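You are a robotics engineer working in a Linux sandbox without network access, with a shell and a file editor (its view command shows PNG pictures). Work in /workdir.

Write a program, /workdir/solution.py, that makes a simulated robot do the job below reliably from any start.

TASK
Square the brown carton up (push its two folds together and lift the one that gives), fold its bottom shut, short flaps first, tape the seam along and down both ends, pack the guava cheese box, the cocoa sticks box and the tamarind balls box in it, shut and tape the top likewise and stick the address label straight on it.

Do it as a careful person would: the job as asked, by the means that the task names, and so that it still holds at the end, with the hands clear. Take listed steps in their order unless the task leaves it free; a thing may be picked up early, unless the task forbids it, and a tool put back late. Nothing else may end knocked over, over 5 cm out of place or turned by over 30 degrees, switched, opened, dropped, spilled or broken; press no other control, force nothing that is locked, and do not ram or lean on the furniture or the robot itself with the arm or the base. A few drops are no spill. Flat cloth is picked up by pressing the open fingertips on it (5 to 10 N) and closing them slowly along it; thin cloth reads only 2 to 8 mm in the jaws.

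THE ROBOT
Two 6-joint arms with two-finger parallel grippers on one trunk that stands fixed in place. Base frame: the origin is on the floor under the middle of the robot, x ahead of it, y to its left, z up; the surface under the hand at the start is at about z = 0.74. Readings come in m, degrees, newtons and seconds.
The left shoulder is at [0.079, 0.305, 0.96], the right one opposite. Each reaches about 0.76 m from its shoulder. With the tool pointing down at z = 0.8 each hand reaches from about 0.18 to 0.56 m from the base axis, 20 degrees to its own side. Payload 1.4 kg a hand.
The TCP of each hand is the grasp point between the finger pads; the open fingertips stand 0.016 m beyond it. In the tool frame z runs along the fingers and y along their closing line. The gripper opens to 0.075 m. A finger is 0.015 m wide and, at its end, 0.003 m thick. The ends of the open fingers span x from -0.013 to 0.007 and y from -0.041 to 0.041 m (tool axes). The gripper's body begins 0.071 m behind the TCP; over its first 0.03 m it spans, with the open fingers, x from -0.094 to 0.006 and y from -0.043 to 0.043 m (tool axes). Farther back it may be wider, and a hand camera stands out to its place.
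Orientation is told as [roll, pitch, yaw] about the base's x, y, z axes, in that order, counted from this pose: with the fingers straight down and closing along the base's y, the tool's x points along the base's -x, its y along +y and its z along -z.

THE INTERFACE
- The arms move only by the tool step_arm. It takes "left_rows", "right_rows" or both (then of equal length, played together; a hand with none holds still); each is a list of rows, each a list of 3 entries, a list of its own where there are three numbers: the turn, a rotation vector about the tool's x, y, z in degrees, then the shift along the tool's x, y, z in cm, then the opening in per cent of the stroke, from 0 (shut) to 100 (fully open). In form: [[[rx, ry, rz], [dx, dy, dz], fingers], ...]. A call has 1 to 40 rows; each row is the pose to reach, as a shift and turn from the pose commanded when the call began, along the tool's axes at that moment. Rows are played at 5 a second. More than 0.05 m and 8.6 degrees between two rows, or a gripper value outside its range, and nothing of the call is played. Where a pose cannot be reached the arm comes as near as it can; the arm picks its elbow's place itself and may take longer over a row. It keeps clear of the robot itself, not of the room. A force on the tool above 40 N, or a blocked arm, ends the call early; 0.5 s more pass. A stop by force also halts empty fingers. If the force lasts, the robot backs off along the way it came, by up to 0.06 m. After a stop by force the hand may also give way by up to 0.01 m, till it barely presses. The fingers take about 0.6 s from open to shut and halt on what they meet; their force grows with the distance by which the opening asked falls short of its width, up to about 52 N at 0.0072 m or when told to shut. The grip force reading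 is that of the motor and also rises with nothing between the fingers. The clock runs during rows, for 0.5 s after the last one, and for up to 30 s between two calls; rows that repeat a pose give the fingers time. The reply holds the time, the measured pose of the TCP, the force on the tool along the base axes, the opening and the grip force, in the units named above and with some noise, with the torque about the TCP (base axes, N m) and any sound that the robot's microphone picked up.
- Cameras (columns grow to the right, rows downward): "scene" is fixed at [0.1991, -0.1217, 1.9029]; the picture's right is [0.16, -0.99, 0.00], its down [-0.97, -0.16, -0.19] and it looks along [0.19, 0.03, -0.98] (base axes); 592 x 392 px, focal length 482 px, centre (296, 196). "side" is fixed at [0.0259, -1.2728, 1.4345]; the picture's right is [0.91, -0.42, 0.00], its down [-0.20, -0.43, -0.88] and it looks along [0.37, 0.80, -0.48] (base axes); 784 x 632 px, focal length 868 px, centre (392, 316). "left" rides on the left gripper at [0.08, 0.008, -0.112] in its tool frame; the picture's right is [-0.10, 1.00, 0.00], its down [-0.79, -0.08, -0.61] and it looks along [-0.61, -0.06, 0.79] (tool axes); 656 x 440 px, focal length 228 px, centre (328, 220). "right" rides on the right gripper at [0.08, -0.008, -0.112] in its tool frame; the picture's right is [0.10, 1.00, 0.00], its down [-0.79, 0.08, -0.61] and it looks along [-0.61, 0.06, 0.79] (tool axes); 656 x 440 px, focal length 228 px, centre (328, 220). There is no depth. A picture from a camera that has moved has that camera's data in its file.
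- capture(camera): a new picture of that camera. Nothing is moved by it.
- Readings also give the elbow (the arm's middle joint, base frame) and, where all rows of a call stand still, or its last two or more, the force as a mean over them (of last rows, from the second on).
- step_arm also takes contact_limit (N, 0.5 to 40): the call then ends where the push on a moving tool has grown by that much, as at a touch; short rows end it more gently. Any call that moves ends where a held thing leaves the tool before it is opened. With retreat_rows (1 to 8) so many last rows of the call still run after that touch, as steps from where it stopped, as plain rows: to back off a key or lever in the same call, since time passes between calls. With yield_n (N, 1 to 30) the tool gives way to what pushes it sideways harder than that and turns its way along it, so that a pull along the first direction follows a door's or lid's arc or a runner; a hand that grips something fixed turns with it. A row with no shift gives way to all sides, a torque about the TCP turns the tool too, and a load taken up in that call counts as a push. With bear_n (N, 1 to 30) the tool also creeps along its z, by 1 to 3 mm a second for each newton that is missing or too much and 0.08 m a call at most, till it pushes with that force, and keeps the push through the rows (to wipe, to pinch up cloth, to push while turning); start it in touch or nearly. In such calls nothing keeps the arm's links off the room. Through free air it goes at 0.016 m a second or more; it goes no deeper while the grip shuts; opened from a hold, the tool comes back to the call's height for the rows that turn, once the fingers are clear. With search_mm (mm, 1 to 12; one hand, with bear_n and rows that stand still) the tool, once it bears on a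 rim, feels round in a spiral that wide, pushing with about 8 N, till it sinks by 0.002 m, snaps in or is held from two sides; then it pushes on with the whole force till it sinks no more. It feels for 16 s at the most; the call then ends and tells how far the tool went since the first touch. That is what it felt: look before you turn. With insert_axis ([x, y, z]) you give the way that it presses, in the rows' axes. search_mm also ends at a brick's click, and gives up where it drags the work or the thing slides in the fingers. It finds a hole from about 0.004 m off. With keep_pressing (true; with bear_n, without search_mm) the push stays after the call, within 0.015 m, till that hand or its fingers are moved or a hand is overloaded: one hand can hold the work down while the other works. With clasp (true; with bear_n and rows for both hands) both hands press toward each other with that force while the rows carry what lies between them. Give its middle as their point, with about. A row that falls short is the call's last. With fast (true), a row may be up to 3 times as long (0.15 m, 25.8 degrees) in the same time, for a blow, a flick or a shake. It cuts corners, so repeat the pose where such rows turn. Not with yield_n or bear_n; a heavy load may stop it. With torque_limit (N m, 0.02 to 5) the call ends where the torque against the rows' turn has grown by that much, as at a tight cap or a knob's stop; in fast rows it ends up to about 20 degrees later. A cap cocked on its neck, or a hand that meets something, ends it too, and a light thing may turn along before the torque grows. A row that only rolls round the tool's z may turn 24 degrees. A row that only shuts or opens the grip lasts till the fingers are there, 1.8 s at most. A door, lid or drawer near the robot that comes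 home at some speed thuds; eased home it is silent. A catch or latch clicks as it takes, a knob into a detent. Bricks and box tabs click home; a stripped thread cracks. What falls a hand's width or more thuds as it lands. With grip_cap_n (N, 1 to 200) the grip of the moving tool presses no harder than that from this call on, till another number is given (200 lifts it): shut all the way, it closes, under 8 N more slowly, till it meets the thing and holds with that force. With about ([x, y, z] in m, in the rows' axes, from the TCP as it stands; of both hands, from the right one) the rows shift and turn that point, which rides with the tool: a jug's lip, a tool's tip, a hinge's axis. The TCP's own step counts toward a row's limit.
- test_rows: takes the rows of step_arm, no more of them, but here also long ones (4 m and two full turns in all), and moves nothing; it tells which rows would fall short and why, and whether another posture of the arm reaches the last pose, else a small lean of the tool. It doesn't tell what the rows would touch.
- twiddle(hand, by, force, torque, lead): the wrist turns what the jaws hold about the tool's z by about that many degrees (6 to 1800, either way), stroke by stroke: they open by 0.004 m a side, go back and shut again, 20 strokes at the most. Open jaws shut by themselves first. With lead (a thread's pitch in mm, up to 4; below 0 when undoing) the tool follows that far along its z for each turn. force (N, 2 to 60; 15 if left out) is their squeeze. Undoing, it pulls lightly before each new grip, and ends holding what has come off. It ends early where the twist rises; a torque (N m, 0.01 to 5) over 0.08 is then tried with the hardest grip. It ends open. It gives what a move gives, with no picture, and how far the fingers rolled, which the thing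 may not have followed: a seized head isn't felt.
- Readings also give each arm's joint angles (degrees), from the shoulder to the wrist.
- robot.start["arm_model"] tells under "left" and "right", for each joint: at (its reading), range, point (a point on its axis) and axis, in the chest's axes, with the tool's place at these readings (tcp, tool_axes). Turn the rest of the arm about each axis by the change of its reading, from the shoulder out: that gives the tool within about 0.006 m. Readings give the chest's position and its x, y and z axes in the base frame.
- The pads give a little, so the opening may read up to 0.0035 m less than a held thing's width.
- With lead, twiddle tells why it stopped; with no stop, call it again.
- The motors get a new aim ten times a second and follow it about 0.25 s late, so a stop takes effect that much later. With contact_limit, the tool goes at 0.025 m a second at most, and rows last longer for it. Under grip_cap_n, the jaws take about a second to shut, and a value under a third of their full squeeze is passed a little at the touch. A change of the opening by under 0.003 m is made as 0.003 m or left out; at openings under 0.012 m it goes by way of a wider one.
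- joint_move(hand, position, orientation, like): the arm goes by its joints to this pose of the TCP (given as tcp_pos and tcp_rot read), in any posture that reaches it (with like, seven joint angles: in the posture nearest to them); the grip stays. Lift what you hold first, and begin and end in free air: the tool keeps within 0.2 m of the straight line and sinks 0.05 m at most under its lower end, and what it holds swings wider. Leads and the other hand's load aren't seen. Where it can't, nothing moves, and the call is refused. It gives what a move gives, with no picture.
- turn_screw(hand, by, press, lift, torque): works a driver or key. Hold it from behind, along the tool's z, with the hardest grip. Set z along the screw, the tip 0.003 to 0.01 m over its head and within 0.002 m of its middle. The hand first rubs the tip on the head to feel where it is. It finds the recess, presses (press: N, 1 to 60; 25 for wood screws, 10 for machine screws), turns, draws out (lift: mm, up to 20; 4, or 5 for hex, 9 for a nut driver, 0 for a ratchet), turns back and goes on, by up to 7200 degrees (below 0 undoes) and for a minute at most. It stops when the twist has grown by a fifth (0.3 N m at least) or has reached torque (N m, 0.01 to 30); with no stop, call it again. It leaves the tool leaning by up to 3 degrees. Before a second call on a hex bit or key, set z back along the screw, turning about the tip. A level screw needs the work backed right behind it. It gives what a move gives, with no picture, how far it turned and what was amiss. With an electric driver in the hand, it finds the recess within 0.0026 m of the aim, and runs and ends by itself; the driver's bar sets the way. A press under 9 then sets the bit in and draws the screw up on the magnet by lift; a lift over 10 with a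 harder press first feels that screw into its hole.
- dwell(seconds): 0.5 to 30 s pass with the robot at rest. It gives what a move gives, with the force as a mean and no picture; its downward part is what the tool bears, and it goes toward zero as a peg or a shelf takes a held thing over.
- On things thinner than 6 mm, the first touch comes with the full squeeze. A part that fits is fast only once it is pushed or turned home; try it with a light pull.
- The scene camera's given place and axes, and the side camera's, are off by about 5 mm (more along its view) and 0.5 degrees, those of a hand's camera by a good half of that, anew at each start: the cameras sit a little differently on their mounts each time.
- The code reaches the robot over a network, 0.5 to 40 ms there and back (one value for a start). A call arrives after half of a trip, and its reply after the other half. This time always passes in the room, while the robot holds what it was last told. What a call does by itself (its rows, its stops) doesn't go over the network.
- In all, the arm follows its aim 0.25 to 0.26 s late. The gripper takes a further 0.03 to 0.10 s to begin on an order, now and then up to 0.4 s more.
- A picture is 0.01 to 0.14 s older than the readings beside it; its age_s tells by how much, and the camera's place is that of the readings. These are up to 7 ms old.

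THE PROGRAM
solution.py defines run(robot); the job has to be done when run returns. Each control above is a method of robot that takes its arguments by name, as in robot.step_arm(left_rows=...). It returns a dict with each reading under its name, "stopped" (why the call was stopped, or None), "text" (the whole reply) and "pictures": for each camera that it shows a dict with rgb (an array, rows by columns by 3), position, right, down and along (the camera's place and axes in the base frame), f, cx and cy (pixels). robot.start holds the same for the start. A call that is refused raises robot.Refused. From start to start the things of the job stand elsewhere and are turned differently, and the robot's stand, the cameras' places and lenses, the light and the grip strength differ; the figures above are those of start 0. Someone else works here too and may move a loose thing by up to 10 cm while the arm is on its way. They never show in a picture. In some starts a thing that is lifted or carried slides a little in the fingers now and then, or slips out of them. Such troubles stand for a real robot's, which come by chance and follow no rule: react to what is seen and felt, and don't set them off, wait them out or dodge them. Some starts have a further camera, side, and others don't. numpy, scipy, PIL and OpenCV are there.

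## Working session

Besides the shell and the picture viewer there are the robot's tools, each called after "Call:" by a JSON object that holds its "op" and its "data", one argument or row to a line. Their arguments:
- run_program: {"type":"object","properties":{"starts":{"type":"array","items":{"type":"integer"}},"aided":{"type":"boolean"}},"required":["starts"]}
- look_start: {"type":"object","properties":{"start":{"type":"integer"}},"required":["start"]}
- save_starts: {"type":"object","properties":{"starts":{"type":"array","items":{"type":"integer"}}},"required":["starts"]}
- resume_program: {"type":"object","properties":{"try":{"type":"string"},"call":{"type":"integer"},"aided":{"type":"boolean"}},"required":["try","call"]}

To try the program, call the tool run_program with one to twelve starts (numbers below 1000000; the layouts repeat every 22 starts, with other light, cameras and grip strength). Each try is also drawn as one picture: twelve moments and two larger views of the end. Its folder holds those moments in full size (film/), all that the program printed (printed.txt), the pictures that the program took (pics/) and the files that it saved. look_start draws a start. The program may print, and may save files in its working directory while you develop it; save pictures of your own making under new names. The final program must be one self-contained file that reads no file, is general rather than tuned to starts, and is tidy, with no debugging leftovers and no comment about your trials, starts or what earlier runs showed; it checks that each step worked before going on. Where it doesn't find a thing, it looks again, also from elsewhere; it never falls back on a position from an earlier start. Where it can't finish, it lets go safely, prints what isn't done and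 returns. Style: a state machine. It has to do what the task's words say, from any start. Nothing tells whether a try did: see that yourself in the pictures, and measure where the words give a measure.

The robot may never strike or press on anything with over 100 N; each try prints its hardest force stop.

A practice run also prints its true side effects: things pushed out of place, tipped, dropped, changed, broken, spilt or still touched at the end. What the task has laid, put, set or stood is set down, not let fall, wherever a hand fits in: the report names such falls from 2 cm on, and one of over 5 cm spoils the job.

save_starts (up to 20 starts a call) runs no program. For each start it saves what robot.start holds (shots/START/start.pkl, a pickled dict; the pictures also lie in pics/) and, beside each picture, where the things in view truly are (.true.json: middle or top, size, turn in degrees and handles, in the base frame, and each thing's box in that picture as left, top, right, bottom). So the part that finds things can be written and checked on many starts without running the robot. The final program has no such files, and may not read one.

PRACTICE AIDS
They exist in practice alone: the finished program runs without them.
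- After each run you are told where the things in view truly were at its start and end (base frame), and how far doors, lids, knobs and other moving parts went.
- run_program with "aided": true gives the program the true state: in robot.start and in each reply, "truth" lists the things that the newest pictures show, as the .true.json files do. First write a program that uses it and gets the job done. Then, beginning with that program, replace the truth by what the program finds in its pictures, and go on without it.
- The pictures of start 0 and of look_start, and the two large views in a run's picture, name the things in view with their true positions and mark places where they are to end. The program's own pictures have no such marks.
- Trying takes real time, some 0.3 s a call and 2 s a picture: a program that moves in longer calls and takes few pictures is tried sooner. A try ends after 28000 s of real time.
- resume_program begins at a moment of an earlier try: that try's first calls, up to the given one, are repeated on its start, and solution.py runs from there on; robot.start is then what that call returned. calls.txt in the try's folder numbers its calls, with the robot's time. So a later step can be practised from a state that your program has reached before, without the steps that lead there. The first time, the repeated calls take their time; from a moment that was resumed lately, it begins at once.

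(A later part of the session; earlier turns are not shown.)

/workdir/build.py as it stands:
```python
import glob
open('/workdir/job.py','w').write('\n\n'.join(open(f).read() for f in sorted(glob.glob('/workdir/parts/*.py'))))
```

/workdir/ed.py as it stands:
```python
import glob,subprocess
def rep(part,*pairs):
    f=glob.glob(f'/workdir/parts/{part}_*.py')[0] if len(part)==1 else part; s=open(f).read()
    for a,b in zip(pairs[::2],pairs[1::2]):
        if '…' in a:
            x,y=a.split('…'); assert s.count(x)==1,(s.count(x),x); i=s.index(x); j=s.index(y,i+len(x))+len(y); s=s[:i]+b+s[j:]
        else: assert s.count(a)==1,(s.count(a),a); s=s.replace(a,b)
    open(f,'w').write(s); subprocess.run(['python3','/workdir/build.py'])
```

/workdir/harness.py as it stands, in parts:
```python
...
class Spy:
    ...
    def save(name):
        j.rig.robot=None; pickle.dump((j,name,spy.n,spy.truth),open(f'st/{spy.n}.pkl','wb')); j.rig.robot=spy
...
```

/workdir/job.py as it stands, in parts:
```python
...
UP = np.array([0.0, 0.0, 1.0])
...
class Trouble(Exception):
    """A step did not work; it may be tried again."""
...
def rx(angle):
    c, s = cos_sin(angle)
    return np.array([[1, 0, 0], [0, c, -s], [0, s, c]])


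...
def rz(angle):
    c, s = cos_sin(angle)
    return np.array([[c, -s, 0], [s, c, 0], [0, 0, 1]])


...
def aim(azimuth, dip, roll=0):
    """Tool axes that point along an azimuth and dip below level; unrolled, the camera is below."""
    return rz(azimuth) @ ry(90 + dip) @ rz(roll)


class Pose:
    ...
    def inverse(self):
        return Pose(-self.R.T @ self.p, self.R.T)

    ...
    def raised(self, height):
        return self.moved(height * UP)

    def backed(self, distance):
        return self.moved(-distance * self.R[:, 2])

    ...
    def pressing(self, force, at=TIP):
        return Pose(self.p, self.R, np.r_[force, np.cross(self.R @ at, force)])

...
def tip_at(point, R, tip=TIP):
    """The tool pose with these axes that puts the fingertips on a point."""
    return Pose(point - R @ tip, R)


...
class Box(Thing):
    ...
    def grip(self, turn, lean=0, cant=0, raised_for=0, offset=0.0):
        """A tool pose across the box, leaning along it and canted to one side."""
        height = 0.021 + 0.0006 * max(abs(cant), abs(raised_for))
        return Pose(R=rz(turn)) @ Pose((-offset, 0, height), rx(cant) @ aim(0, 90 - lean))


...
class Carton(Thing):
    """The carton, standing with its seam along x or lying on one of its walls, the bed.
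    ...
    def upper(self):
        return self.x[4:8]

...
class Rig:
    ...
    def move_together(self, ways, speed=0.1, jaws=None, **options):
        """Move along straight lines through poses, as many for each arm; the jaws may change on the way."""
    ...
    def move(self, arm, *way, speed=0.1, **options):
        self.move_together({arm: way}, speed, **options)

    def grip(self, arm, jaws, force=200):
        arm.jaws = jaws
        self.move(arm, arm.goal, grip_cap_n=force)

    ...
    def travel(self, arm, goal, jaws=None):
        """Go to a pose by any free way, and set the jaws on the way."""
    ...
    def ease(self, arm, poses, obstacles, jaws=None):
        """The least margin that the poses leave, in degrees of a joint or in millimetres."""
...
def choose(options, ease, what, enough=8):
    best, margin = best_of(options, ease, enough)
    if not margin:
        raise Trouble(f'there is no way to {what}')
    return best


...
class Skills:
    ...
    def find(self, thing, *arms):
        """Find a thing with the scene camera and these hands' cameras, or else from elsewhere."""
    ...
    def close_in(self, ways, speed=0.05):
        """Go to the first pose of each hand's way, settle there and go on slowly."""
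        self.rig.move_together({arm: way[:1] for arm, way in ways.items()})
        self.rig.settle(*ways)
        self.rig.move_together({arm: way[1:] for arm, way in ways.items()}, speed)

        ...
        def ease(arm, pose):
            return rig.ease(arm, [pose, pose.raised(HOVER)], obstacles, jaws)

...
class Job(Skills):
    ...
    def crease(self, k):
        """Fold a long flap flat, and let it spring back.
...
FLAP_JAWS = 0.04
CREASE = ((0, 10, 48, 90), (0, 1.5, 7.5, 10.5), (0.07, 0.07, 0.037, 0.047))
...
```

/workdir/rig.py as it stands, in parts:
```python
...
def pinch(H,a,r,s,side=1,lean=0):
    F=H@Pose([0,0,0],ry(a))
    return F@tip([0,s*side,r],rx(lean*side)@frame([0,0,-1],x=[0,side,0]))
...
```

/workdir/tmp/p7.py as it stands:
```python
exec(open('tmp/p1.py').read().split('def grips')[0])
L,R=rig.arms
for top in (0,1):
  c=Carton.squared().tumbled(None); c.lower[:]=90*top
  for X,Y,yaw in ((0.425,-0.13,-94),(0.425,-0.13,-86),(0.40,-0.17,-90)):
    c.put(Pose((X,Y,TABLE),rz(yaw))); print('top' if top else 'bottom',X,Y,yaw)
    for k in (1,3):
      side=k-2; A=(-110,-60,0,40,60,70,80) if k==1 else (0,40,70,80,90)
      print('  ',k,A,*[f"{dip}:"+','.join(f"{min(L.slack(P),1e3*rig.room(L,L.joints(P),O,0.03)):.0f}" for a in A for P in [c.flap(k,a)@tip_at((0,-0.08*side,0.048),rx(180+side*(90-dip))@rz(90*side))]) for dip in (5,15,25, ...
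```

```bash
cd /workdir && python3 tmp/p7.py; python3 - <<'E'
from PIL import Image
ims=[Image.open(f'runs/085_start0/pics/{n}_side.png').crop((240,130,440,330)).resize((500,500),Image.LANCZOS) for n in (280,296)]
import glob
b=Image.open('runs/085_start0/im/0249.png')
W=Image.new('RGB',(1600,500))
for i,m in enumerate(ims): W.paste(m,(500*i,0))
W.paste(b,(1000,0)); W.save('tmp/a.png')
E
```

```text
bottom 0.425 -0.13 -94
   1 (-110, -60, 0, 40, 60, 70, 80) 5:-29,7,21,14,11,11,10 15:-39,19,26,12,6,4,1 25:-46,19,34,16,9,-17,-37 35:-49,22,42,10,-26,-39,-54
   3 (0, 40, 70, 80, 90) 5:14,20,19,12,6 15:20,31,23,12,3 25:28,42,26,13,-0 35:22,55,30,14,-2
bottom 0.425 -0.13 -86
   1 (-110, -60, 0, 40, 60, 70, 80) 5:-31,4,33,24,21,20,17 15:-39,16,37,20,14,11,10 25:-46,20,43,20,11,6,2 35:-61,25,50,24,13,-12,-34
   3 (0, 40, 70, 80, 90) 5:23,30,13,7,1 15:27,41,18,8,-2 25:34,52,22,9,-3 35:42,59,28,12,-3
bottom 0.4 -0.17 -90
   1 (-110, -60, 0, 40, 60, 70, 80) 5:-27,6,34,25,22,22,19 15:-34,17,39,21,15,13,11 25:-53,24,44,21,11,7,3 35:-70,29,51,24,13,-10,-28
   3 (0, 40, 70, 80, 90) 5:24,31,15,9,4 15:28,42,20,10,1 25:35,54,24,11,-1 35:39,62,29,14,-1
top 0.425 -0.13 -94
   1 (-110, -60, 0, 40, 60, 70, 80) 5:-39,-13,21,14,11,11,10 15:-47,-5,26,12,6,4,1 25:-52,4,34,16,9,-10,-30 35:-54,14,42,22,-19,-32,-48
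   3 (0, 40, 70, 80, 90) 5:14,20,7,2,-3 15:20,31,10,1,-8 25:28,42,12,-0,-11 35:37,55,15,0,-13
top 0.425 -0.13 -86
   1 (-110, -60, 0, 40, 60, 70, 80) 5:-41,-17,16,19,15,12,8 15:-47,-8,37,20,14,11,10 25:-49,4,43,20,11,6,2 35:-50,16,50,24,13,3,-27
   3 (0, 40, 70, 80, 90) 5:23,18,0,-5,-9 15:27,33,4,-5,-13 25:34,46,7,-5,-15 35:42,53,12,-2,-15
top 0.4 -0.17 -90
   1 (-110, -60, 0, 40, 60, 70, 80) 5:-36,-14,18,21,17,14,10 15:-42,-4,39,21,15,13,11 25:-45,6,44,21,11,7,3 35:-55,8,51,24,13,-2,-20
   3 (0, 40, 70, 80, 90) 5:24,20,3,-2,-6 15:28,35,6,-2,-10 25:35,47,10,-2,-12 35:43,57,15,1,-11
```

View /workdir/tmp/a.png

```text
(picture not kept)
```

```bash
cd /workdir && python3 - <<'E'
from ed import rep
rep('h','''        self.crease(Carton.BACK)
        self.crease(Carton.FRONT)
''','''        self.fold_long_flaps()
''',
'''    def crease(self, k):…        carton.upper[k] = 43
''','''    def fold_long_flaps(self):
        """Fold the long flaps flat, and let them spring back.

        A push slides the carton unless the other hand holds it. So the left hand takes the far flap
        by its end and turns it halfway, the right pushes the near one down, and the left opens
        and bears down on both.
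        """
        rig, carton, left, right = self.rig, self.carton, self.left, self.right
        obstacles = self.world.obstacles(but=[carton])

        def hold(dip, angle, roll=None, jaws=carton.CARD):
            axes = carton.flap(carton.BACK, angle if roll is None else roll).R @ rx(270 - dip) @ rz(90)
            return tip_at(carton.flap(carton.BACK, angle) @ (-0.002, -0.078, 0.047), axes, (0.007, jaws / 2, 0.016))

        def bearing(angle, *rest):
            pose, (force, lever) = hold(dip, angle, *rest), (np.interp(angle, CREASE[0], row) for row in CREASE[1:])
            return pose.pressing(-force * UP, pose.inverse() @ carton.flap(carton.BACK, 90) @ (0, -0.07, lever))

        def push(azimuth, angle):
            flap = carton.flap(carton.FRONT, angle)
            pose = tip_at(flap @ (-0.005, 0.015, 0.056), carton.pose.R @ aim(azimuth, 55), (0.004, 0, 0.016))
            return pose.pressing(np.interp(angle, (0, 10, 90), (0, 2, 9)) * flap.R[:, 0])

        dip = choose((25, 32, 18, 38), lambda dip: rig.ease(left, [hold(dip, 0), hold(dip, 48), hold(dip, 90, 0, FLAP_JAWS)],
                                                            obstacles, FLAP_JAWS), 'take the far flap')
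        azimuth = choose((150, 135, 165, 120), lambda azimuth: rig.ease(right, [push(azimuth, -30), push(azimuth, 90)],
                                                                        obstacles, 0), 'push the near flap')
        rig.travel(left, hold(dip, 0).backed(0.055), FLAP_JAWS)
        self.find(carton, left)
        self.close_in({left: [hold(dip, 0).backed(0.04), hold(dip, 0)]})
        self.pinch(left)
        rig.move(left, *map(bearing, np.linspace(0, 40, 8)), speed=0.04)
        rig.move(right, right.goal.raised(0.02), right.goal.raised(0.1))
        rig.move(left, bearing(48), speed=0.04)
        carton.upper[carton.BACK] = 48
        rig.travel(right, push(azimuth, -30))
        self.close_in({right: [push(azimuth, angle) for angle in np.linspace(-15, 92, 10)]}, 0.04)
        left.jaws = carton.CARD
        rig.move(left, bearing(52, 48, FLAP_JAWS / 2), bearing(58, 40, FLAP_JAWS), speed=0.02, jaws=FLAP_JAWS)
        rig.move(left, *[bearing(angle, roll, FLAP_JAWS) for angle, roll in np.linspace((64, 32), (92, 0), 4)], speed=0.04)
        rig.move_together({left: [hold(dip, angle, 0, FLAP_JAWS) for angle in (75, 60, 45)],
                           right: [push(azimuth, angle).raised(0) for angle in (75, 60, 45)]}, 0.04)
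        rig.move_together({arm: [arm.goal.backed(0.04).raised(0.03)] for arm in rig.arms})
        carton.upper[1::2] = 43
''',
'''        rig.grip(arm, 0)
        if arm.opening < 0.001:
            raise Trouble(f'the {arm.name} hand missed the flap')
''','''        self.pinch(arm)
''')
rep('g','''    def release(self''','''    def pinch(self, arm):
        self.rig.grip(arm, 0)
        if arm.opening < 0.001:
            raise Trouble(f'the {arm.name} hand missed the flap')

    def release(self''',', suits=lambda place: math.inf','')
E
sed -n 1,60p dry.py; cat D; STEP="fold_long_flaps:5" ./R 080_start0 210 'fold the bottom shut' look; python3 dry.py runs/080_start0/st/210.pkl 'fold the bottom shut' look
```

```text
"""Kinematic dry run from a state pickle: python3 dry.py runs/X/st/N.pkl [first state] [stop]"""
import sys,traceback
from dev import *
def fake(j):
    rig=j.rig; worst={}
    def play(s,paths,**o):
        n=len(next(iter(paths.values()))); j.clock+=n/5+0.5; j.calls+=1
        where=next(f'{t.name}:{t.lineno}' for t in traceback.extract_stack()[::-1] if t.filename.endswith('job.py') and not hasattr(Rig,t.name) and t.name not in('close_in',))
        O=s.world.obstacles([j.carton],TABLE-0.005); C=Solids(j.carton.bulk())
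        def note(k,v,lim):
            if v<lim: worst[where,k]=min(round(v,1),worst.get((where,k),99))
        for i in range(n):
            B={}
            for a in s.arms:
                if a in paths:
                    P,a.jaws=paths[a][i]; o_=a.order(P)
                    note(a.name+' step',min(50-1e3*norm(o_.p-a.sent.p),8.6-norm(a.sent.turn_to(o_))),0); a.goal=P; a.sent=o_; a.reading=a.order(P.moved(0))
                    q=a.joints(o_); note(a.name+' slack',min((q-a.LOW).min(),(a.HIGH-q).min()),1); note(a.name+' room',1e3*s.room(a,a.joints(P),O),-1.5 if not where.startswith('take') else -99)
                B[a]=a.balls(a.joints(a.goal))
            note('arms',1e3*ball_gap(*B.values()),5)
        for a in paths: a.opening=a.jaws or j.fake_opening(a,where)
    Rig.play=play; Rig.get_in_step=lambda s,a:None; Rig.look=lambda s,o:None; Job.peek=lambda *a,**k:None; job.log=lambda *a:None
    Skills.find=lambda s,t,*a:[]; Job.measure_corner=lambda s:[s.face(a,s.carton.base.p+0.07*UP) for a in rig.arms]
    j.fake_opening=lambda a,where:0.02 if a.load is j.gun else 0.045 if where.startswith('take') or a.load else 0.002
    j.clock=j.calls=0; j.notes=[]; ch=Skills.plan_haul
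    def cho(*a):
        r=ch(*a)
        if r[0] and len(a[-1])>1: pl,l,h=r[0]; d=(h.start@h.pinch.pose).R[:,2]; j.notes.append(f"<{h.arm.name[0]} ti{h.tilt} dip{-np.degrees(np.arcsin(d[2])):.0f} e{h.ease:.0f},{r[1]:.0f} t{nearest(pl.yaw-j.bench.yaw,0,360):.0f} b{1e2*norm(pl.p-j.bench.p):.0f} l{l*100:.0f}>")
        return r
    Skills.plan_haul=cho
    return worst
def go(f,first=None,stop=None,verbose=True):
    j,name,n,T=pickle.load(open(f,'rb')); worst=fake(j); names=[s[0] for s in STATES]; out=[]
    for name,fn,*args in STATES[names.index(first or name):]:
        if name==stop: break
        t=time.time(); c=j.clock
        try:
            for _ in range(6):
                try: fn(j,*args); break
                except Moved as e: pass
            else: raise Trouble('endless')
        except Trouble as e: out.append(f'  TROUBLE {name}: {e} {[(t.name,t.lineno) for t in traceback.extract_tb(e.__traceback__)[1:-1]]}'); break
        if verbose or time.time()-t>25: out.append(f'  {name}: cpu {time.time()-t:.0f} sim {j.clock-c:.0f}')
    print(f[-6:-4],*[f'{p.p[0]:.2f},{p.p[1]:.2f},{p.yaw:.0f}' for p in(j.bench,j.squaring_place) if p],f'{j.clock:.0f}s',*j.notes,*out,*[f'  {k} {v}' for k,v in worst.items()],sep='\n' if verbose else ' ')
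    return j
if __name__=='__main__':
    fs=[a for a in sys.argv[1:] if a.endswith('.pkl')]
    for f in fs: go(f,*[a for a in sys.argv[1:] if a not in fs],verbose=len(fs)==1)
#!/bin/bash
# D [stop] : dry run of all layouts (env LAY)
for n in ${LAY:-$(seq -w 0 21)}; do echo $n; done | OMP_NUM_THREADS=1 OPENBLAS_NUM_THREADS=1 xargs -P2 -I{} python3 -c "import dry; dry.go('syn/{}.pkl','lay out the work','$1' or None,False)" 2>&1 | sort | tr -d "'" | cut -c1-${W:-260}
/workdir/runs/080_start0/st/210.pkl
10
0.42,-0.13,-94
0.40,-0.10,-94
64s
  fold the bottom shut: cpu 1 sim 64
```

Call:
{"op": "resume_program", "data": {
  "try": "080_start0",
  "call": 210,
  "aided": true
}}

```text
start 0: the program ran to its end; ended at 392 s after 49 calls; force stops 0; side effects: none; picture: runs/086_start0/film.png
truly, at the start (base frame, m): brown carton middle [0.417, -0.239, 0.742], turned -63.0 degrees; guava cheese box middle [0.467, -0.025, 0.756], turned -93.0 degrees; brown carton inside top [0.377, -0.259, 0.813], turned -63.0 degrees; cocoa sticks box middle [0.634, -0.162, 0.758], turned -8.0 degrees; tamarind balls box middle [0.324, -0.055, 0.759], turned 12.0 degrees; address label middle [0.603, 0.012, 0.815], turned -104.0 degrees; brown carton left bottom flap middle [0.327, -0.245, 0.748], turned to 0.0 degrees (shut 90.0, open 0.0); brown carton front bottom flap middle [0.34, -0.278, 0.742], turned to 0.0 degrees (shut 90.0, open 0.0); brown carton left wall middle [0.401, -0.207, 0.748], turned to 2.0 degrees (shut 90.0, open 0.0); brown carton back bottom flap middle [0.405, -0.403, 0.751], turned to 0.0 degrees (shut 90.0, open 0.0); brown carton right bottom flap middle [0.424, -0.432, 0.744], turned to -0.0 degrees (shut 90.0, open 0.0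); brown carton back wall middle [0.481, -0.363, 0.751], turned to 178.0 degrees (shut 90.0, open 0.0); brown carton left top flap middle [0.474, -0.17, 0.748], turned to 0.0 degrees (shut 90.0, open 0.0); brown carton front top flap middle [0.493, -0.199, 0.742], turned to 0.0 degrees (shut 90.0, open 0.0); brown carton back top flap middle [0.558, -0.323, 0.751], turned to 0.0 degrees (shut 90.0, open 0.0); brown carton right top flap middle [0.571, -0.356, 0.744], turned to -0.0 degrees (shut 90.0, open 0.0)
truly, at the end (base frame, m): brown carton middle [0.352, -0.14, 0.861], turned -92.0 degrees; brown carton inside top [0.424, -0.143, 0.906], turned -92.0 degrees; cocoa sticks box middle [0.634, -0.162, 0.758], turned -8.0 degrees; tamarind balls box middle [0.333, 0.127, 0.759], turned -91.0 degrees; address label middle [0.603, 0.012, 0.815], turned -104.0 degrees; brown carton left bottom flap middle [0.427, -0.072, 0.91], turned to 87.2 degrees (shut 90.0, open 0.0); brown carton front bottom flap middle [0.38, -0.141, 0.935], turned to 50.4 degrees (shut 90.0, open 0.0); brown carton right bottom flap middle [0.421, -0.215, 0.91], turned to 86.8 degrees (shut 90.0, open 0.0); brown carton back bottom flap middle [0.47, -0.146, 0.937], turned to 45.2 degrees (shut 90.0, open 0.0); brown carton left wall middle [0.429, -0.037, 0.861], turned to 89.3 degrees (shut 90.0, open 0.0); brown carton right wall middle [0.419, -0.25, 0.861], turned to 89.3 degrees (shut 90.0, open 0.0); brown carton back wall middle [0.496, -0.147, 0.861], turned to 90.7 degrees (shut 90.0, open 0.0); brown carton front top flap middle [0.353, -0.14, 0.775], turned to 1.9 degrees (shut 90.0, open 0.0); brown carton right top flap middle [0.419, -0.25, 0.779], turned to 0.0 degrees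 (shut 90.0, open 0.0); brown carton back top flap middle [0.495, -0.147, 0.775], turned to 0.5 degrees (shut 90.0, open 0.0); label feeder middle [0.64, 0.003, 0.777], turned -104.0 degrees
truly, parts that move: brown carton left bottom flap turns from 90 (shut) to 0 (open) degrees: 0 at the start, 0 to 95.5 on the way, 87.2 at the end; brown carton front bottom flap turns from 90 (shut) to 0 (open) degrees: 0 at the start, 0 to 90.3 on the way, 50.4 at the end; brown carton left wall turns from 90 (shut) to 0 (open) degrees: 2 at the start, 2 to 89.3 on the way, 89.3 at the end; brown carton back bottom flap turns from 90 (shut) to 0 (open) degrees: 0 at the start, -0.7 to 90.3 on the way, 45.2 at the end; brown carton right bottom flap turns from 90 (shut) to 0 (open) degrees: -0 at the start, -0 to 96.1 on the way, 86.8 at the end; brown carton back wall turns from 90 (shut) to 0 (open) degrees: 178 at the start, 90.7 to 178 on the way, 90.7 at the end; brown carton left top flap turns from 90 (shut) to 0 (open) degrees: 0 at the start, 0 to 0.1 on the way, 0.1 at the end; brown carton front top flap turns from 90 (shut) to 0 (open) degrees: 0 at the start, -0.7 to 4.3 on the way, 1.9 at the end
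```

```bash
cd /workdir && ./G; ./M 086_0:p
```

```text
== runs/086_start0
[210] t=320 fold the bottom shut
 [217] brown 0.92 [0.418 -0.138] -93.6 | mid [0.42 -0.142 0.862] yaw -94.0 wall 88.2 botLFRB 0 0 -0 1 top 0 1 0 0
 [228] brown 0.82 [0.417 -0.139] -94.3 | mid [0.419 -0.143 0.862] yaw -94.0 wall 88.4 botLFRB 92 0 90 1 top 0 1 nan 0
 [234] peek fold_long_flaps:1718/5 mid [0.419 -0.143 0.862] yaw -94.0 wall 88.4 botLFRB 92 0 90 21 top 0 1 nan 0 l err [-1 -0 1] F [3 0 10] r err [3 -0 -2] F [2 1 6]
 [236] peek fold_long_flaps:1718/8 mid [0.421 -0.143 0.862] yaw -94.0 wall 88.4 botLFRB 92 0 90 39 top 0 -1 nan 2 l err [0 -1 2] F [0 2 10] r err [4 -0 -3] F [-3 2 5]
 [238] peek fold_long_flaps:1719/2 mid [0.421 -0.143 0.862] yaw -94.0 wall 88.4 botLFRB 84 0 87 39 top 0 -1 nan 2 l err [0 -1 2] F [0 2 9] r err [3 -0 -1] F [0 0 -2]
 [240] peek fold_long_flaps:1720/1 mid [0.422 -0.143 0.862] yaw -94.0 wall 88.4 botLFRB 85 0 88 48 top 0 -0 nan 3 l err [-1 -1 2] F [4 -1 8] r err [2 0 -0] F [2 1 -2]
 [246] peek fold_long_flaps:1725/2 mid [0.423 -0.143 0.862] yaw -92.0 wall 89.3 botLFRB 90 90 90 57 top 0 4 nan -0 l err [4 2 -2] F [3 -2 7] r err [-2 1 -2] F [1 1 9]
 [248] peek fold_long_flaps:1726/4 mid [0.423 -0.143 0.862] yaw -92.0 wall 89.3 botLFRB 90 90 90 90 top 0 4 nan -0 l err [2 -0 -2] F [-4 2 12] r err [-3 1 -2] F [-0 1 8]
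 [250] peek fold_long_flaps:1727/3 mid [0.424 -0.143 0.862] yaw -92.0 wall 89.3 botLFRB 87 50 87 45 top 0 2 nan 0 l err [1 -1 0] F [-9 3 -1] r err [0 1 -1] F [1 -0 -3]
 [252] peek fold_long_flaps:1729/1 mid [0.424 -0.143 0.862] yaw -92.0 wall 89.3 botLFRB 87 50 87 45 top 0 2 nan 0 l err [2 -0 -5] F [-3 -1 -3] r err [-0 -0 -2] F [-0 0 -3]
 [259] brown 0.80 [0.421 -0.14 ] -92.4 | mid [0.424 -0.143 0.862] yaw -92.0 wall 89.3 botLFRB 87 50 87 45 top 0 2 0 0
 shape 0.87 [0.421 -0.142] -92 90 88 48 88 45 0 2 -0 1
[259] t=392 end
```

View /workdir/tmp/a.png

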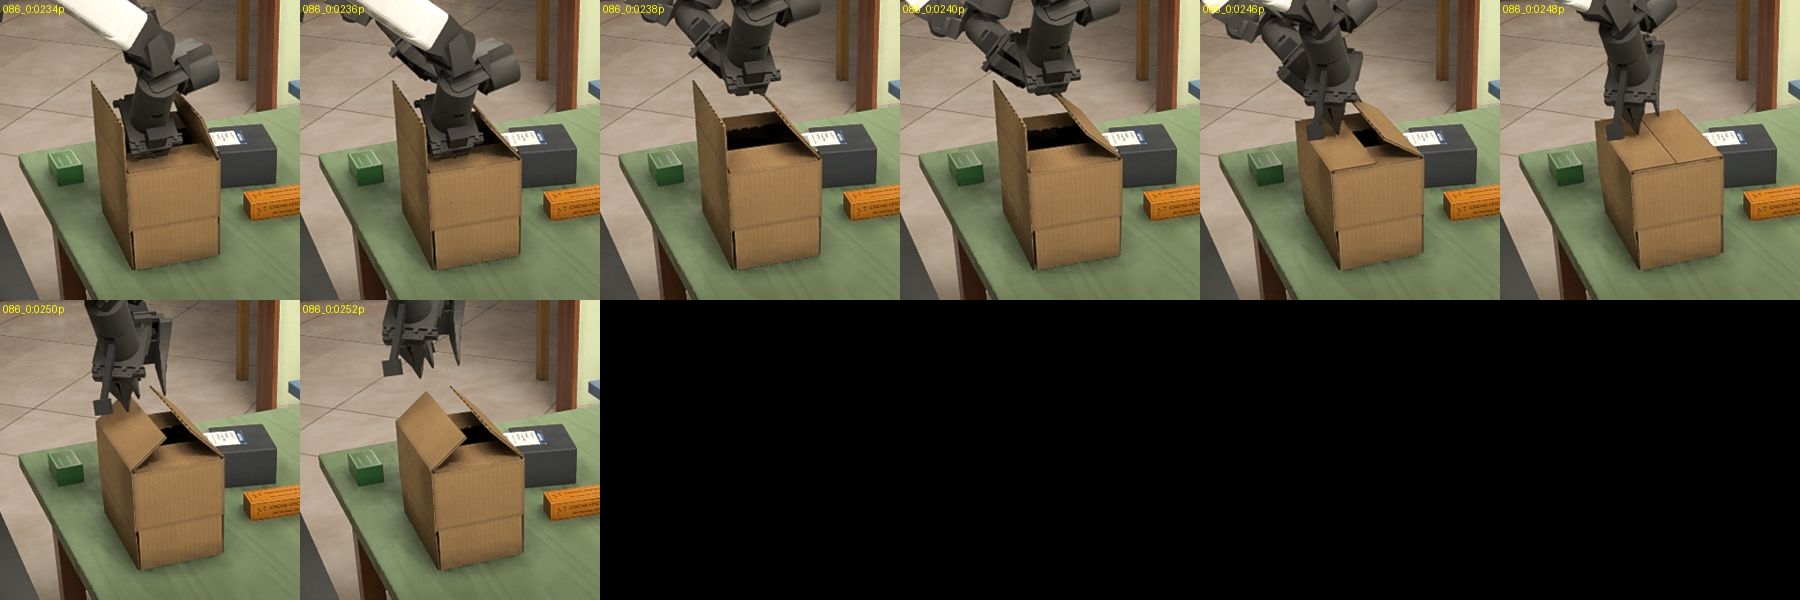

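```bash
cd /workdir && grep -l "psi" *.py tmp/*.py runs/*/*.py 2>/dev/null | tail -20; ls runs | wc -l; ls runs/050_start0; cat parts/e_world.py
```

```text
rig.py
tmp/f1.py
tmp/f3.py
tmp/s2.py
89
# ------------------------------------------------------------------------------ the world

class World:
    """What is known of the table and of the things on it."""

    def __init__(self):
        self.carton, self.gun, self.label = Carton(), Gun(), Label()
        self.feeder = Box('label feeder', {'grey': 1, 'white': 0.8, 'blue': 0.8}, (0.102, 0.116, 0.073))
        self.boxes = [Box('guava cheese box', {'pink': 1, 'red': 0.8, 'white': 0}, (0.095, 0.048, 0.032), 1.7),
                      Box('cocoa sticks box', {'orange': 1, 'card': 0.5, 'white': 0}, (0.11, 0.044, 0.036), 1.2),
                      Box('tamarind balls box', {'green': 1, 'white': 0}, (0.075, 0.05, 0.038), 0.9)]
        self.things = [self.carton, self.gun, self.feeder, *self.boxes]
        self.top = None
        self.leaflet = block((0.58, -0.7, TABLE), (0.9, 0.1, TABLE + 0.3))

    def obstacles(self, but=(), floor=TABLE):
        """The table, the robot's own stand, the leaflet and the things."""
        fixtures = [block((0.1, -1, 0.5), (1.3, 0.6, floor)), block((-0.2, -0.42, 0.84), (0.15, 0.42, 0.89)),
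                    self.leaflet]
        bulks = [thing.bulk() for thing in self.things + [self.label] if thing.on_table and thing not in but]
        return Solids(np.concatenate([fixtures] + bulks))

    def depth_on_top(self, points):
        """How far points lie inside the table top's edges."""
        return (self.top.half[0] - np.abs(points @ self.top.axes[0].T - self.top.origin[0]))[..., :2].min(-1)

    def find_table(self, views):
        """Find the table's top, and the leaflet that leans back from its foot on it."""
        spots = grid((0.55, -0.2), 0.5, 0.75, 0.005).reshape(201, -1, 3)
        def seen(colour):
            return np.array([look_up(view.shows(colour) * (1 - view.robot), view.project(spots)[0])
                             * (norm(spots - view.pose.p) < 2.2 * (view.pose.p[2] - TABLE))
                             for view in views])
        green = seen('table').any(0)
        (x, y), size, yaw = cv2.minAreaRect(spots[largest_patch(green)][:, :2].astype(np.float32))
        half = np.r_[size, 0.01] / 2
        self.top = Solids([Pose((x, y, TABLE), rz(yaw)) @ block(-half, half)])
        sheet = spots[largest_patch(seen('white').any(0) & ~green & (self.depth_on_top(spots) > 0))]
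        yaw = max(range(-40, 41), key=lambda a: ((sheet - sheet.mean(0)) @ rz(a))[:, 0].min())
        local = sheet @ rz(yaw)
        foot = local[local[:, 0] < local[:, 0].min() + 0.03]
        self.leaflet = (Pose(rz(yaw) @ (foot[:, 0].min(), 0, TABLE), rz(yaw) @ ry(15))
                        @ block((0, foot[:, 1].min() - 0.01, 0), (0.15, foot[:, 1].max() + 0.01, 0.31)))

    def evidence(self, thing, views):
        beneath = self.feeder if thing is self.label else None
        others = [other for other in self.things if other.on_table and other not in (thing, beneath)]
        return {(thing, view): view.evidence(thing, others) for view in views}

    def locate(self, thing, views):
        """Fit a thing to the pictures: at its last place, near it, or else anywhere on the table."""
        evidence, before = self.evidence(thing, views), thing.x.copy()
        spots = grid((0.48, -0.2), 0.32, 0.6, 0.01)
        spots = spots[self.depth_on_top(spots) > 0.02]
        spots = spots[Solids([self.leaflet]).gaps(np.c_[spots + 0.02 * UP, 0 * spots[:, 0]]) > 0.01]
        searches = [(grid(before, 0, 0, 1), before[2:3]),
                    (grid(before, 0.04, 0.04, 0.005), before[2] + np.arange(-16, 17, 4)),
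                    (spots, np.arange(0, thing.period, 7.5))]
        best, to_beat = before, 0.4
        for spots, yaws in searches if thing.on_table else searches[2:]:
            if to_beat < 0.85:
                search(thing, evidence, spots, yaws)
                fit({thing: thing.x.copy()}, evidence, (12, 8, 6, 4, 3, 3, 2, 2))
                if is_there(thing, evidence) and outline_match(evidence) >= to_beat:
                    best, to_beat = thing.x.copy(), outline_match(evidence) + 0.08
        thing.x = best
        thing.x[2] = nearest(best[2], before[2], thing.period)
        thing.on_table |= best is not before
        return best is not before

    def fit_shape(self, views):
        """Fit the angles of the carton's walls and flaps, too; this takes views from several sides."""
        carton = self.carton
        carton.sigma[3:] = 3
        fit({carton: carton.x.copy()}, self.evidence(carton, views), (8, 6, 4, 3, 3, 2, 2))
        carton.sigma[3:] = 0

    def locate_label(self, views):
        """The label lies in the middle of the feeder's front edge; find which edge that is."""
        evidence = self.evidence(self.label, views)
        sides = [self.feeder.pose.turned(rz(90 * k)) @ Pose((-0.043, 0, 0)) for k in range(4)]
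        points = inner_points(self.label)
        self.label.put(sides[agreement(evidence, np.array([side @ points for side in sides])).mean(1).argmax()])
        self.feeder.x[2] = self.label.x[2]
        fit({self.label: self.label.x.copy()}, evidence, (8, 6, 4, 3, 2, 2))
        self.label.on_table = agreement(evidence, self.label.pose @ points[None]).mean() > 0.3
        return self.label.on_table

    def orient_flat_carton(self, views):
        """Its outline is the same both ways round; the dark slits between the flaps are not."""
        def darkness(turn):
            line = np.array([(-0.035, y, 0.01) for y in (-0.11, -0.09, -0.07, 0.07, 0.09, 0.11)])
            across = line[:, None] + np.linspace(-0.012, 0.012, 17)[:, None] * (1, 0, 0)
            total = 0
            for view in views:
                pixels = view.project(self.carton.pose.turned(rz(turn)) @ across)[0]
                shade = look_up(view.rgb[..., 0].astype(np.float32), pixels)
                shade = shade[look_up(view.shows('card'), pixels).mean(1) > 0.75]
                total += (1 - shade.min(1) / np.median(shade, 1)).sum()
            return total

        self.carton.x[2] = nearest(self.carton.x[2] + max((0, 180), key=darkness), -90, 360)

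    def calibrate(self, views, things, reaches, extra_terms):
        """Fit the things, the arms and the cameras to the pictures, all at once."""
        priors = {view.owner: 0 * view.owner.x for view in views}
        priors.update({thing: thing.x.copy() for thing in things})
        evidence = {}
        for thing in things:
            evidence.update(self.evidence(thing, views))
        fit(priors, evidence, reaches, extra_terms)
        for view in views:
            view.mask_robot()


def largest_patch(mask):
    count, labels, stats, _ = cv2.connectedComponentsWithStats(
        cv2.morphologyEx(mask.astype(np.uint8), cv2.MORPH_OPEN, np.ones((2, 2))))
    if count < 2:
        raise Trouble('the table is not in view')
    return labels == 1 + stats[1:, cv2.CC_STAT_AREA].argmax()ls: cannot access 'runs/050_start0': No such file or directory
```

```bash
cd /workdir && grep -n -B1 -A6 "psi" rig.py | head -60; cat tmp/f3.py | head -30; cat tmp/p1.py | head -12; ls runs | sed -n 25,50p | tr '\n' ' '; grep -l -i "rip" runs/*/printed.txt runs/*/log.txt 2>/dev/null | tr '\n' ' '
```

```text
168-ROLLER=np.array([0.1415,-0.0505,0])
169:def gunR(t,psi):
170:    t=unit(t); up=np.array([0,0,1.]); return np.column_stack([-t,up,np.cross(-t,up)])@rz(-psi)
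171-
172-K=np.array([80,80,80,10.5,10.5,10.5])
173-def wrench(F,r=(0,0,0)): return np.r_[F,np.cross(r,F)]
174-def jac(h,q):
175-    P=fk(h,q); J=[]
176-    for d in np.eye(6)*0.01:
--
200-    t=g.truth['red tape gun']; return Pose(t['centre'],rz(t['yaw']))
201:def gun_at(p,t,psi,H=GH):
202:    R=gunR(t,psi); return Pose(np.asarray(p)-R@ROLLER,R)@H
203-def take_gun(g):
204-    g.go(right=swing('right',g.cmd['right'],Pose([0.36,-0.52,0.98],down(-10))),gr=100); g.snap('right')
205-    G=gunpose(g); log(g.truth['red tape gun'])
206-    P=G@GH; need=abs(ik('right',P.p,P.R)[5])-108
207-    if need>0:
208-        N=G@Pose([-0.07,-0.017,-0.005],down(0))
--
227-    M=rim(type('g',(),{'truth':T}),'bottom'); L=M.inv()@G; N=M.inv()@meas@GH.inv()
228:    psi=lambda L:round(float(np.degrees(np.arctan2(-L.R[2,0],L.R[0,0]))))
229:    return f'roller true {((L@ROLLER)*1000).round()} psi {psi(L)} read {((N@ROLLER)*1000).round()} {psi(N)} grip {((G.inv()@meas.p)*1000).round()}'
230-def look(h,target,az,el,d,roll=0):
231-    """tool pose whose camera looks at target from distance d"""
232-    R=aim(az,el,roll); c=1 if h=='left' else -1
233-    return Pose(np.asarray(target)-R@(np.array([0.08,0.008*c,-0.112])+d*unit([-0.15,0,1])),R)
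import sys; sys.path.insert(0,'/workdir')
from dev import *
L,R=Arm('left'),Arm('right'); w=World()
H=Pose((-0.04,-0.017,0.024),np.diag([1.,-1,-1])); R.carry(placed(H.inverse(),w.gun.balls),3.5); print(w.gun.balls.mean(0))
def gun_at(M,x,z,psi):
    G=M.R@np.column_stack([(1,0,0),UP,(0,-1,0)])@rz(-psi)
    return Pose(M@(x,0,z)-G@Gun.ROLLER,G)@H

n=len(R.cargo)
for X,Y,yaw in((0.435,-0.13,-85),(0.435,-0.13,-95),(0.42,-0.13,-90),(0.435,-0.10,-90),(0.42,-0.10,-90)):
 for z in(0.912,0.845):
  M=Pose((X,Y,z),rz(yaw)); O=Solids([w.fixtures()[0],w.fixtures()[2],Pose((0.58,0,0.74),ry(20))@block((0,-.4,0),(.1,.03,.31))]); C=Solids([M@block((-.11,-.075,-.17),(.11,.075,0))])
  S=[[R.balls(R.joints(gun_at(M,-0.12,zz,psi)),0.02) for zz,psi in l] for l in(((0.014,14),(-0.02,14),(-0.05,14)),((-0.05,26),(-0.05,37),(-0.05,48)))]
  S=[np.vstack([b[-n:] for b in S[0]]),np.vstack([b[-n:] for b in S[1]]),np.vstack([b[:-n] for b in S[0]+S[1]])]
  res=[]
  for x,y,az,el,roll in itertools.product((-0.06,-0.03,0,0.03),(-0.03,0,0.03),range(-100,10,12),(40,48,56,64,72),(-90,-45,0,45)):
    P=tip_at(M@(x,y,0),aim(az,el,roll))
    if L.slack(P)<8: continue
    q=L.joints(P); B=L.balls(q,0.03)
    if Rig.room(None,L,q,O,0.03)<0.005 or C.gap(B[-6:])<0.01: continue
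    res.append(([round(ball_gap(B,s)*1000) for s in S],x,y,az,el,roll))
  res.sort(key=lambda r:-min(r[0])); print(z,X,Y,yaw,res[:2],[r for r in res if r[2]==0 and r[5]==0][:1])
import sys; sys.path.insert(0,'/workdir')
from dev import *
j,_,_,_=pickle.load(open('syn/00.pkl','rb')); rig=j.rig; w=j.world
O=Solids([block((0.1, -1, 0.5), (1.3, 0.6, TABLE)), block((-0.2, -0.42, 0.84), (0.15, 0.42, 0.89))])
def grips(c):
    out=[]
    for k in (0,2,3):
        wd=c.wall(k)[1]; rest=Solids(np.delete(c.blocks(),3*k+1,0))
        for s in np.array([0,-.35,.35,-.7,.7])*wd:
            for th in range(-70,71,10):
                for cam in (90,-90):
                    F=c.flap(k,0); g=F@tip_at(np.array((0,s,c.FLAP-0.017)),rx(180+th)@rz(cam))
027_start2 028_start2 029_start2 030_start16 031_start16 032_start16 033_start16 034_start2 035_start2 036_start2 037_start2 038_start2 039_start2 040_start2 041_start2 042_start2 043_start2 044_start2 045_start2 046_start2 047_start2 048_start2 049_start2 050_start2 051_start2 052_start2 runs/019_start21/log.txt runs/049_start2/log.txt runs/050_start2/log.txt runs/051_start2/log.txt runs/052_start2/log.txt runs/054_start2/log.txt 
```

```bash
cd /workdir && ls runs/051_start2; for r in 050 051 052; do echo == $r; cut -c1-230 runs/${r}_start2/log.txt | head -32; done; sed -n 203,226p rig.py
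```

```text
calls.txt
film
film.png
im
log.txt
pics
printed.txt
solution.py
st
== 050
[175] t=287.5 over box [0.345, -0.146, 0.861] -74.0 90 wall [88.9, None, 91.1] bot LRFB [90.1, 90.0, 90.1, 90.3] top [-0.9, None, 0.0, 5.6]
      roller true [110.   7.  39.] psi 90 read [98.  4. 37.] 93 grip [-36. -17.  -7.] [ 4.3 -1.  -1.7] [ 0.5 -1.7  0.5 -1.  -0.1  0. ]
[178] t=289.9 over box [0.345, -0.146, 0.861] -74.0 90 wall [88.9, None, 91.1] bot LRFB [90.1, 90.0, 90.1, 90.3] top [-0.9, None, 0.0, 5.6]
      roller true [83.  9. 39.] psi 80 read [71.  6. 36.] 84 grip [-36. -17.  -7.] [ 0.4 -1.7 -5. ] [ 0.8 -1.2  0.1 -1.2  0.  -0.1]
   ! 179 ['heard: snap, rip']
[181] t=291.4 down box [0.345, -0.146, 0.861] -74.0 90 wall [88.9, None, 91.1] bot LRFB [90.2, 90.2, 90.3, 90.4] top [-0.9, None, -0.6, 6.2]
      roller true [80.  6. 14.] psi 80 read [69.  1.  8.] 84 grip [-34. -18.  -7.] [-1.5 -0.2  3.7] [ 0.6 -0.6  1.1 -1.2 -0.2 -0.3]
   ! 182 ['heard: rip']
[184] t=293.2 top box [0.345, -0.146, 0.861] -74.0 90 wall [88.9, None, 91.1] bot LRFB [90.2, 90.2, 90.3, 90.4] top [-0.9, None, -0.6, 6.2]
      roller true [49.  3. 15.] psi 79 read [36.  0.  9.] 83 grip [-34. -18.  -6.] [ 0.9 -0.7  0.7] [ 0.8 -1.   1.3 -1.3 -0.4 -1. ]
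   ! 185 ['heard: rip']
[187] t=295.4 top box [0.345, -0.146, 0.861] -74.0 90 wall [88.9, None, 91.1] bot LRFB [90.2, None, 90.3, 90.4] top [-0.9, None, -0.6, 6.2]
      roller true [ 0.  6. 15.] psi 79 read [-12.   2.   9.] 83 grip [-34. -18.  -6.] [-1.1 -1.7  0. ] [ 0.6 -0.9  1.7 -2.3 -0.5 -1.3]
[190] t=299.0 let go box [0.345, -0.146, 0.861] -74.0 90 wall [88.9, None, 91.1] bot LRFB [90.2, None, 90.3, 90.3] top [-0.9, None, -0.6, 6.1]
== 051
[195] t=303.9 lift box [0.345, -0.146, 0.861] -74.0 90 wall [88.9, None, 91.1] bot LRFB [90.2, 90.2, 90.3, 90.3] top [-0.9, None, -0.3, 5.9]
      roller true [-9.  6. 48.] psi 80 read [-21.   4.  45.] 84 grip [-36. -17.  -7.] [-0.8 -1.4 -7.7] [ 1.5 -1.   0.5 -1.7 -0.9 -0.7]
[197] t=306.2 lift box [0.345, -0.146, 0.861] -74.0 90 wall [88.9, None, 91.1] bot LRFB [90.2, 90.2, 90.3, 90.3] top [-0.9, None, -0.3, 5.9]
      roller true [-11.   6.  99.] psi 71 read [-22.   3.  93.] 75 grip [-35. -16.  -7.] [-1.7 -2.9 -7.1] [ 1.4 -1.3  0.9 -2.4 -1.  -0.3]
   ! 199 ['heard: snap']
[200] t=309.9 back box [0.345, -0.146, 0.861] -74.0 90 wall [88.9, None, 91.1] bot LRFB [90.2, 90.2, 90.3, 90.3] top [-0.9, None, -0.3, 5.9]
      roller true [ 75.   7. 102.] psi 79 read [64.  4. 98.] 83 grip [-36. -16.  -7.] [-1.7 -0.3 -7.9] [ 1.3 -1.4  0.2 -1.1 -1.3 -0.9]
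[203] t=313.9 back box [0.345, -0.146, 0.861] -74.0 90 wall [88.9, None, 91.1] bot LRFB [90.2, 90.2, 90.3, 90.3] top [-0.9, None, -0.3, 5.9]
      roller true [195.   3.  98.] psi 79 read [183.   1.  94.] 83 grip [-36. -17.  -7.] [-3.6  1.9 -7.2] [ 0.7 -1.6  0.4 -0.3 -0.6 -0.4]
== 052
   ! 209 ['heard: rip']
210 roller true [ 1.  2. 14.] psi 70 rea [0.345, -0.146, 0.861] 90
212 roller true [-3.  4. 14.] psi 70 rea [0.345, -0.146, 0.861] 90
   ! 213 ['heard: rip']
214 roller true [-16.   3.  14.] psi 69  [0.345, -0.146, 0.861] 90
   ! 215 ['heard: rip']
216 roller true [-29.   5.  14.] psi 67  [0.345, -0.146, 0.861] 90
   ! 217 ['heard: rip']
218 roller true [-38.   3.  14.] psi 66  [0.345, -0.146, 0.861] 90
220 roller true [-52.   5.  14.] psi 65  [0.345, -0.146, 0.861] 90
   ! 221 ['heard: rip']
222 roller true [-62.   4.  14.] psi 63  [0.345, -0.146, 0.861] 90
   ! 223 ['heard: rip']
224 roller true [-77.   5.  14.] psi 62  [0.345, -0.146, 0.861] 90
226 roller true [-87.   6.  13.] psi 60  [0.345, -0.146, 0.861] 90
   ! 227 ['heard: rip']
228 roller true [-101.    3.   14.] psi  [0.345, -0.146, 0.861] 90
232 roller true [-118.    0.    9.] psi  [0.345, -0.146, 0.861] 90
234 roller true [-124.   -0.   -6.] psi  [0.345, -0.149, 0.861] 90
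236 roller true [-121.    1.  -14.] psi  [0.346, -0.152, 0.861] 90
238 roller true [-123.    2.  -27.] psi  [0.346, -0.152, 0.861] 90
240 roller true [-123.    2.  -40.] psi  [0.346, -0.152, 0.861] 90
242 roller true [-122.    2.  -50.] psi  [0.346, -0.152, 0.861] 90
244 roller true [-121.    0.  -63.] psi  [0.346, -0.152, 0.861] 90
def take_gun(g):
    g.go(right=swing('right',g.cmd['right'],Pose([0.36,-0.52,0.98],down(-10))),gr=100); g.snap('right')
    G=gunpose(g); log(g.truth['red tape gun'])
    P=G@GH; need=abs(ik('right',P.p,P.R)[5])-108
    if need>0:
        N=G@Pose([-0.07,-0.017,-0.005],down(0))
        g.go(right=[N.moved([0,0,0.06]),N],v=0.1); g.go(gr=0)
        c=G@[-0.04,0,0]; T=Pose(c+[-0.04,-0.01,0],rz(need))@Pose(-c,np.eye(3))
        g.go(right=(T@N).moved([0,0,0.002]),v=0.08); g.go(gr=100); g.go(right=g.cmd['right'].moved([0,0,0.12])); g.snap('right'); G=T@G if os.getcwd()=='/tmp/dry' else gunpose(g); P=G@GH
    g.go(right=swing('right',g.cmd['right'],P.moved([0,0,0.08])))
    g.go(right=P,v=0.08); g.go(gr=0,hold=1)
    g.load['right']=(3.5,GH.inv()@[0.03,0,0])
    g.go(right=P.moved([0,0,0.12]))
def see(g,M,end='bottom'):
    if os.getcwd()=='/tmp/dry': return M
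    N=rim(g,end); N=Pose(N.p,rz(near(yawof(N),yawof(M)))); log('  rim',N.p.round(4),round(yawof(N),1)); return N
def poke(M,k,a,r,s,R): return tip(hinge(M,k)@[r*cs(a)[1],s,r*cs(a)[0]],R)
def endpinch(M,k,a,depth=0.022,r=0.048,e=12):
    side=1 if k==1 else -1; c,s=cs(e)
    return hinge(M,k)@Pose([0,0,0],ry(a))@tip([0,side*(0.103-depth),r],frame([0,-side*c,-s],x=[0,0,-1]))
def roller(T,meas):
    t=T['red tape gun']; c=np.array(t['centre']); h=np.array(t['handles'][0])-c
    z=-meas.R[:,2]; x=-unit(h); z=unit(z-x*(x@z))
    G=Pose(c,frame(z,x=x)@rz(-np.degrees(np.arctan2(0.018,0.0934))))
```

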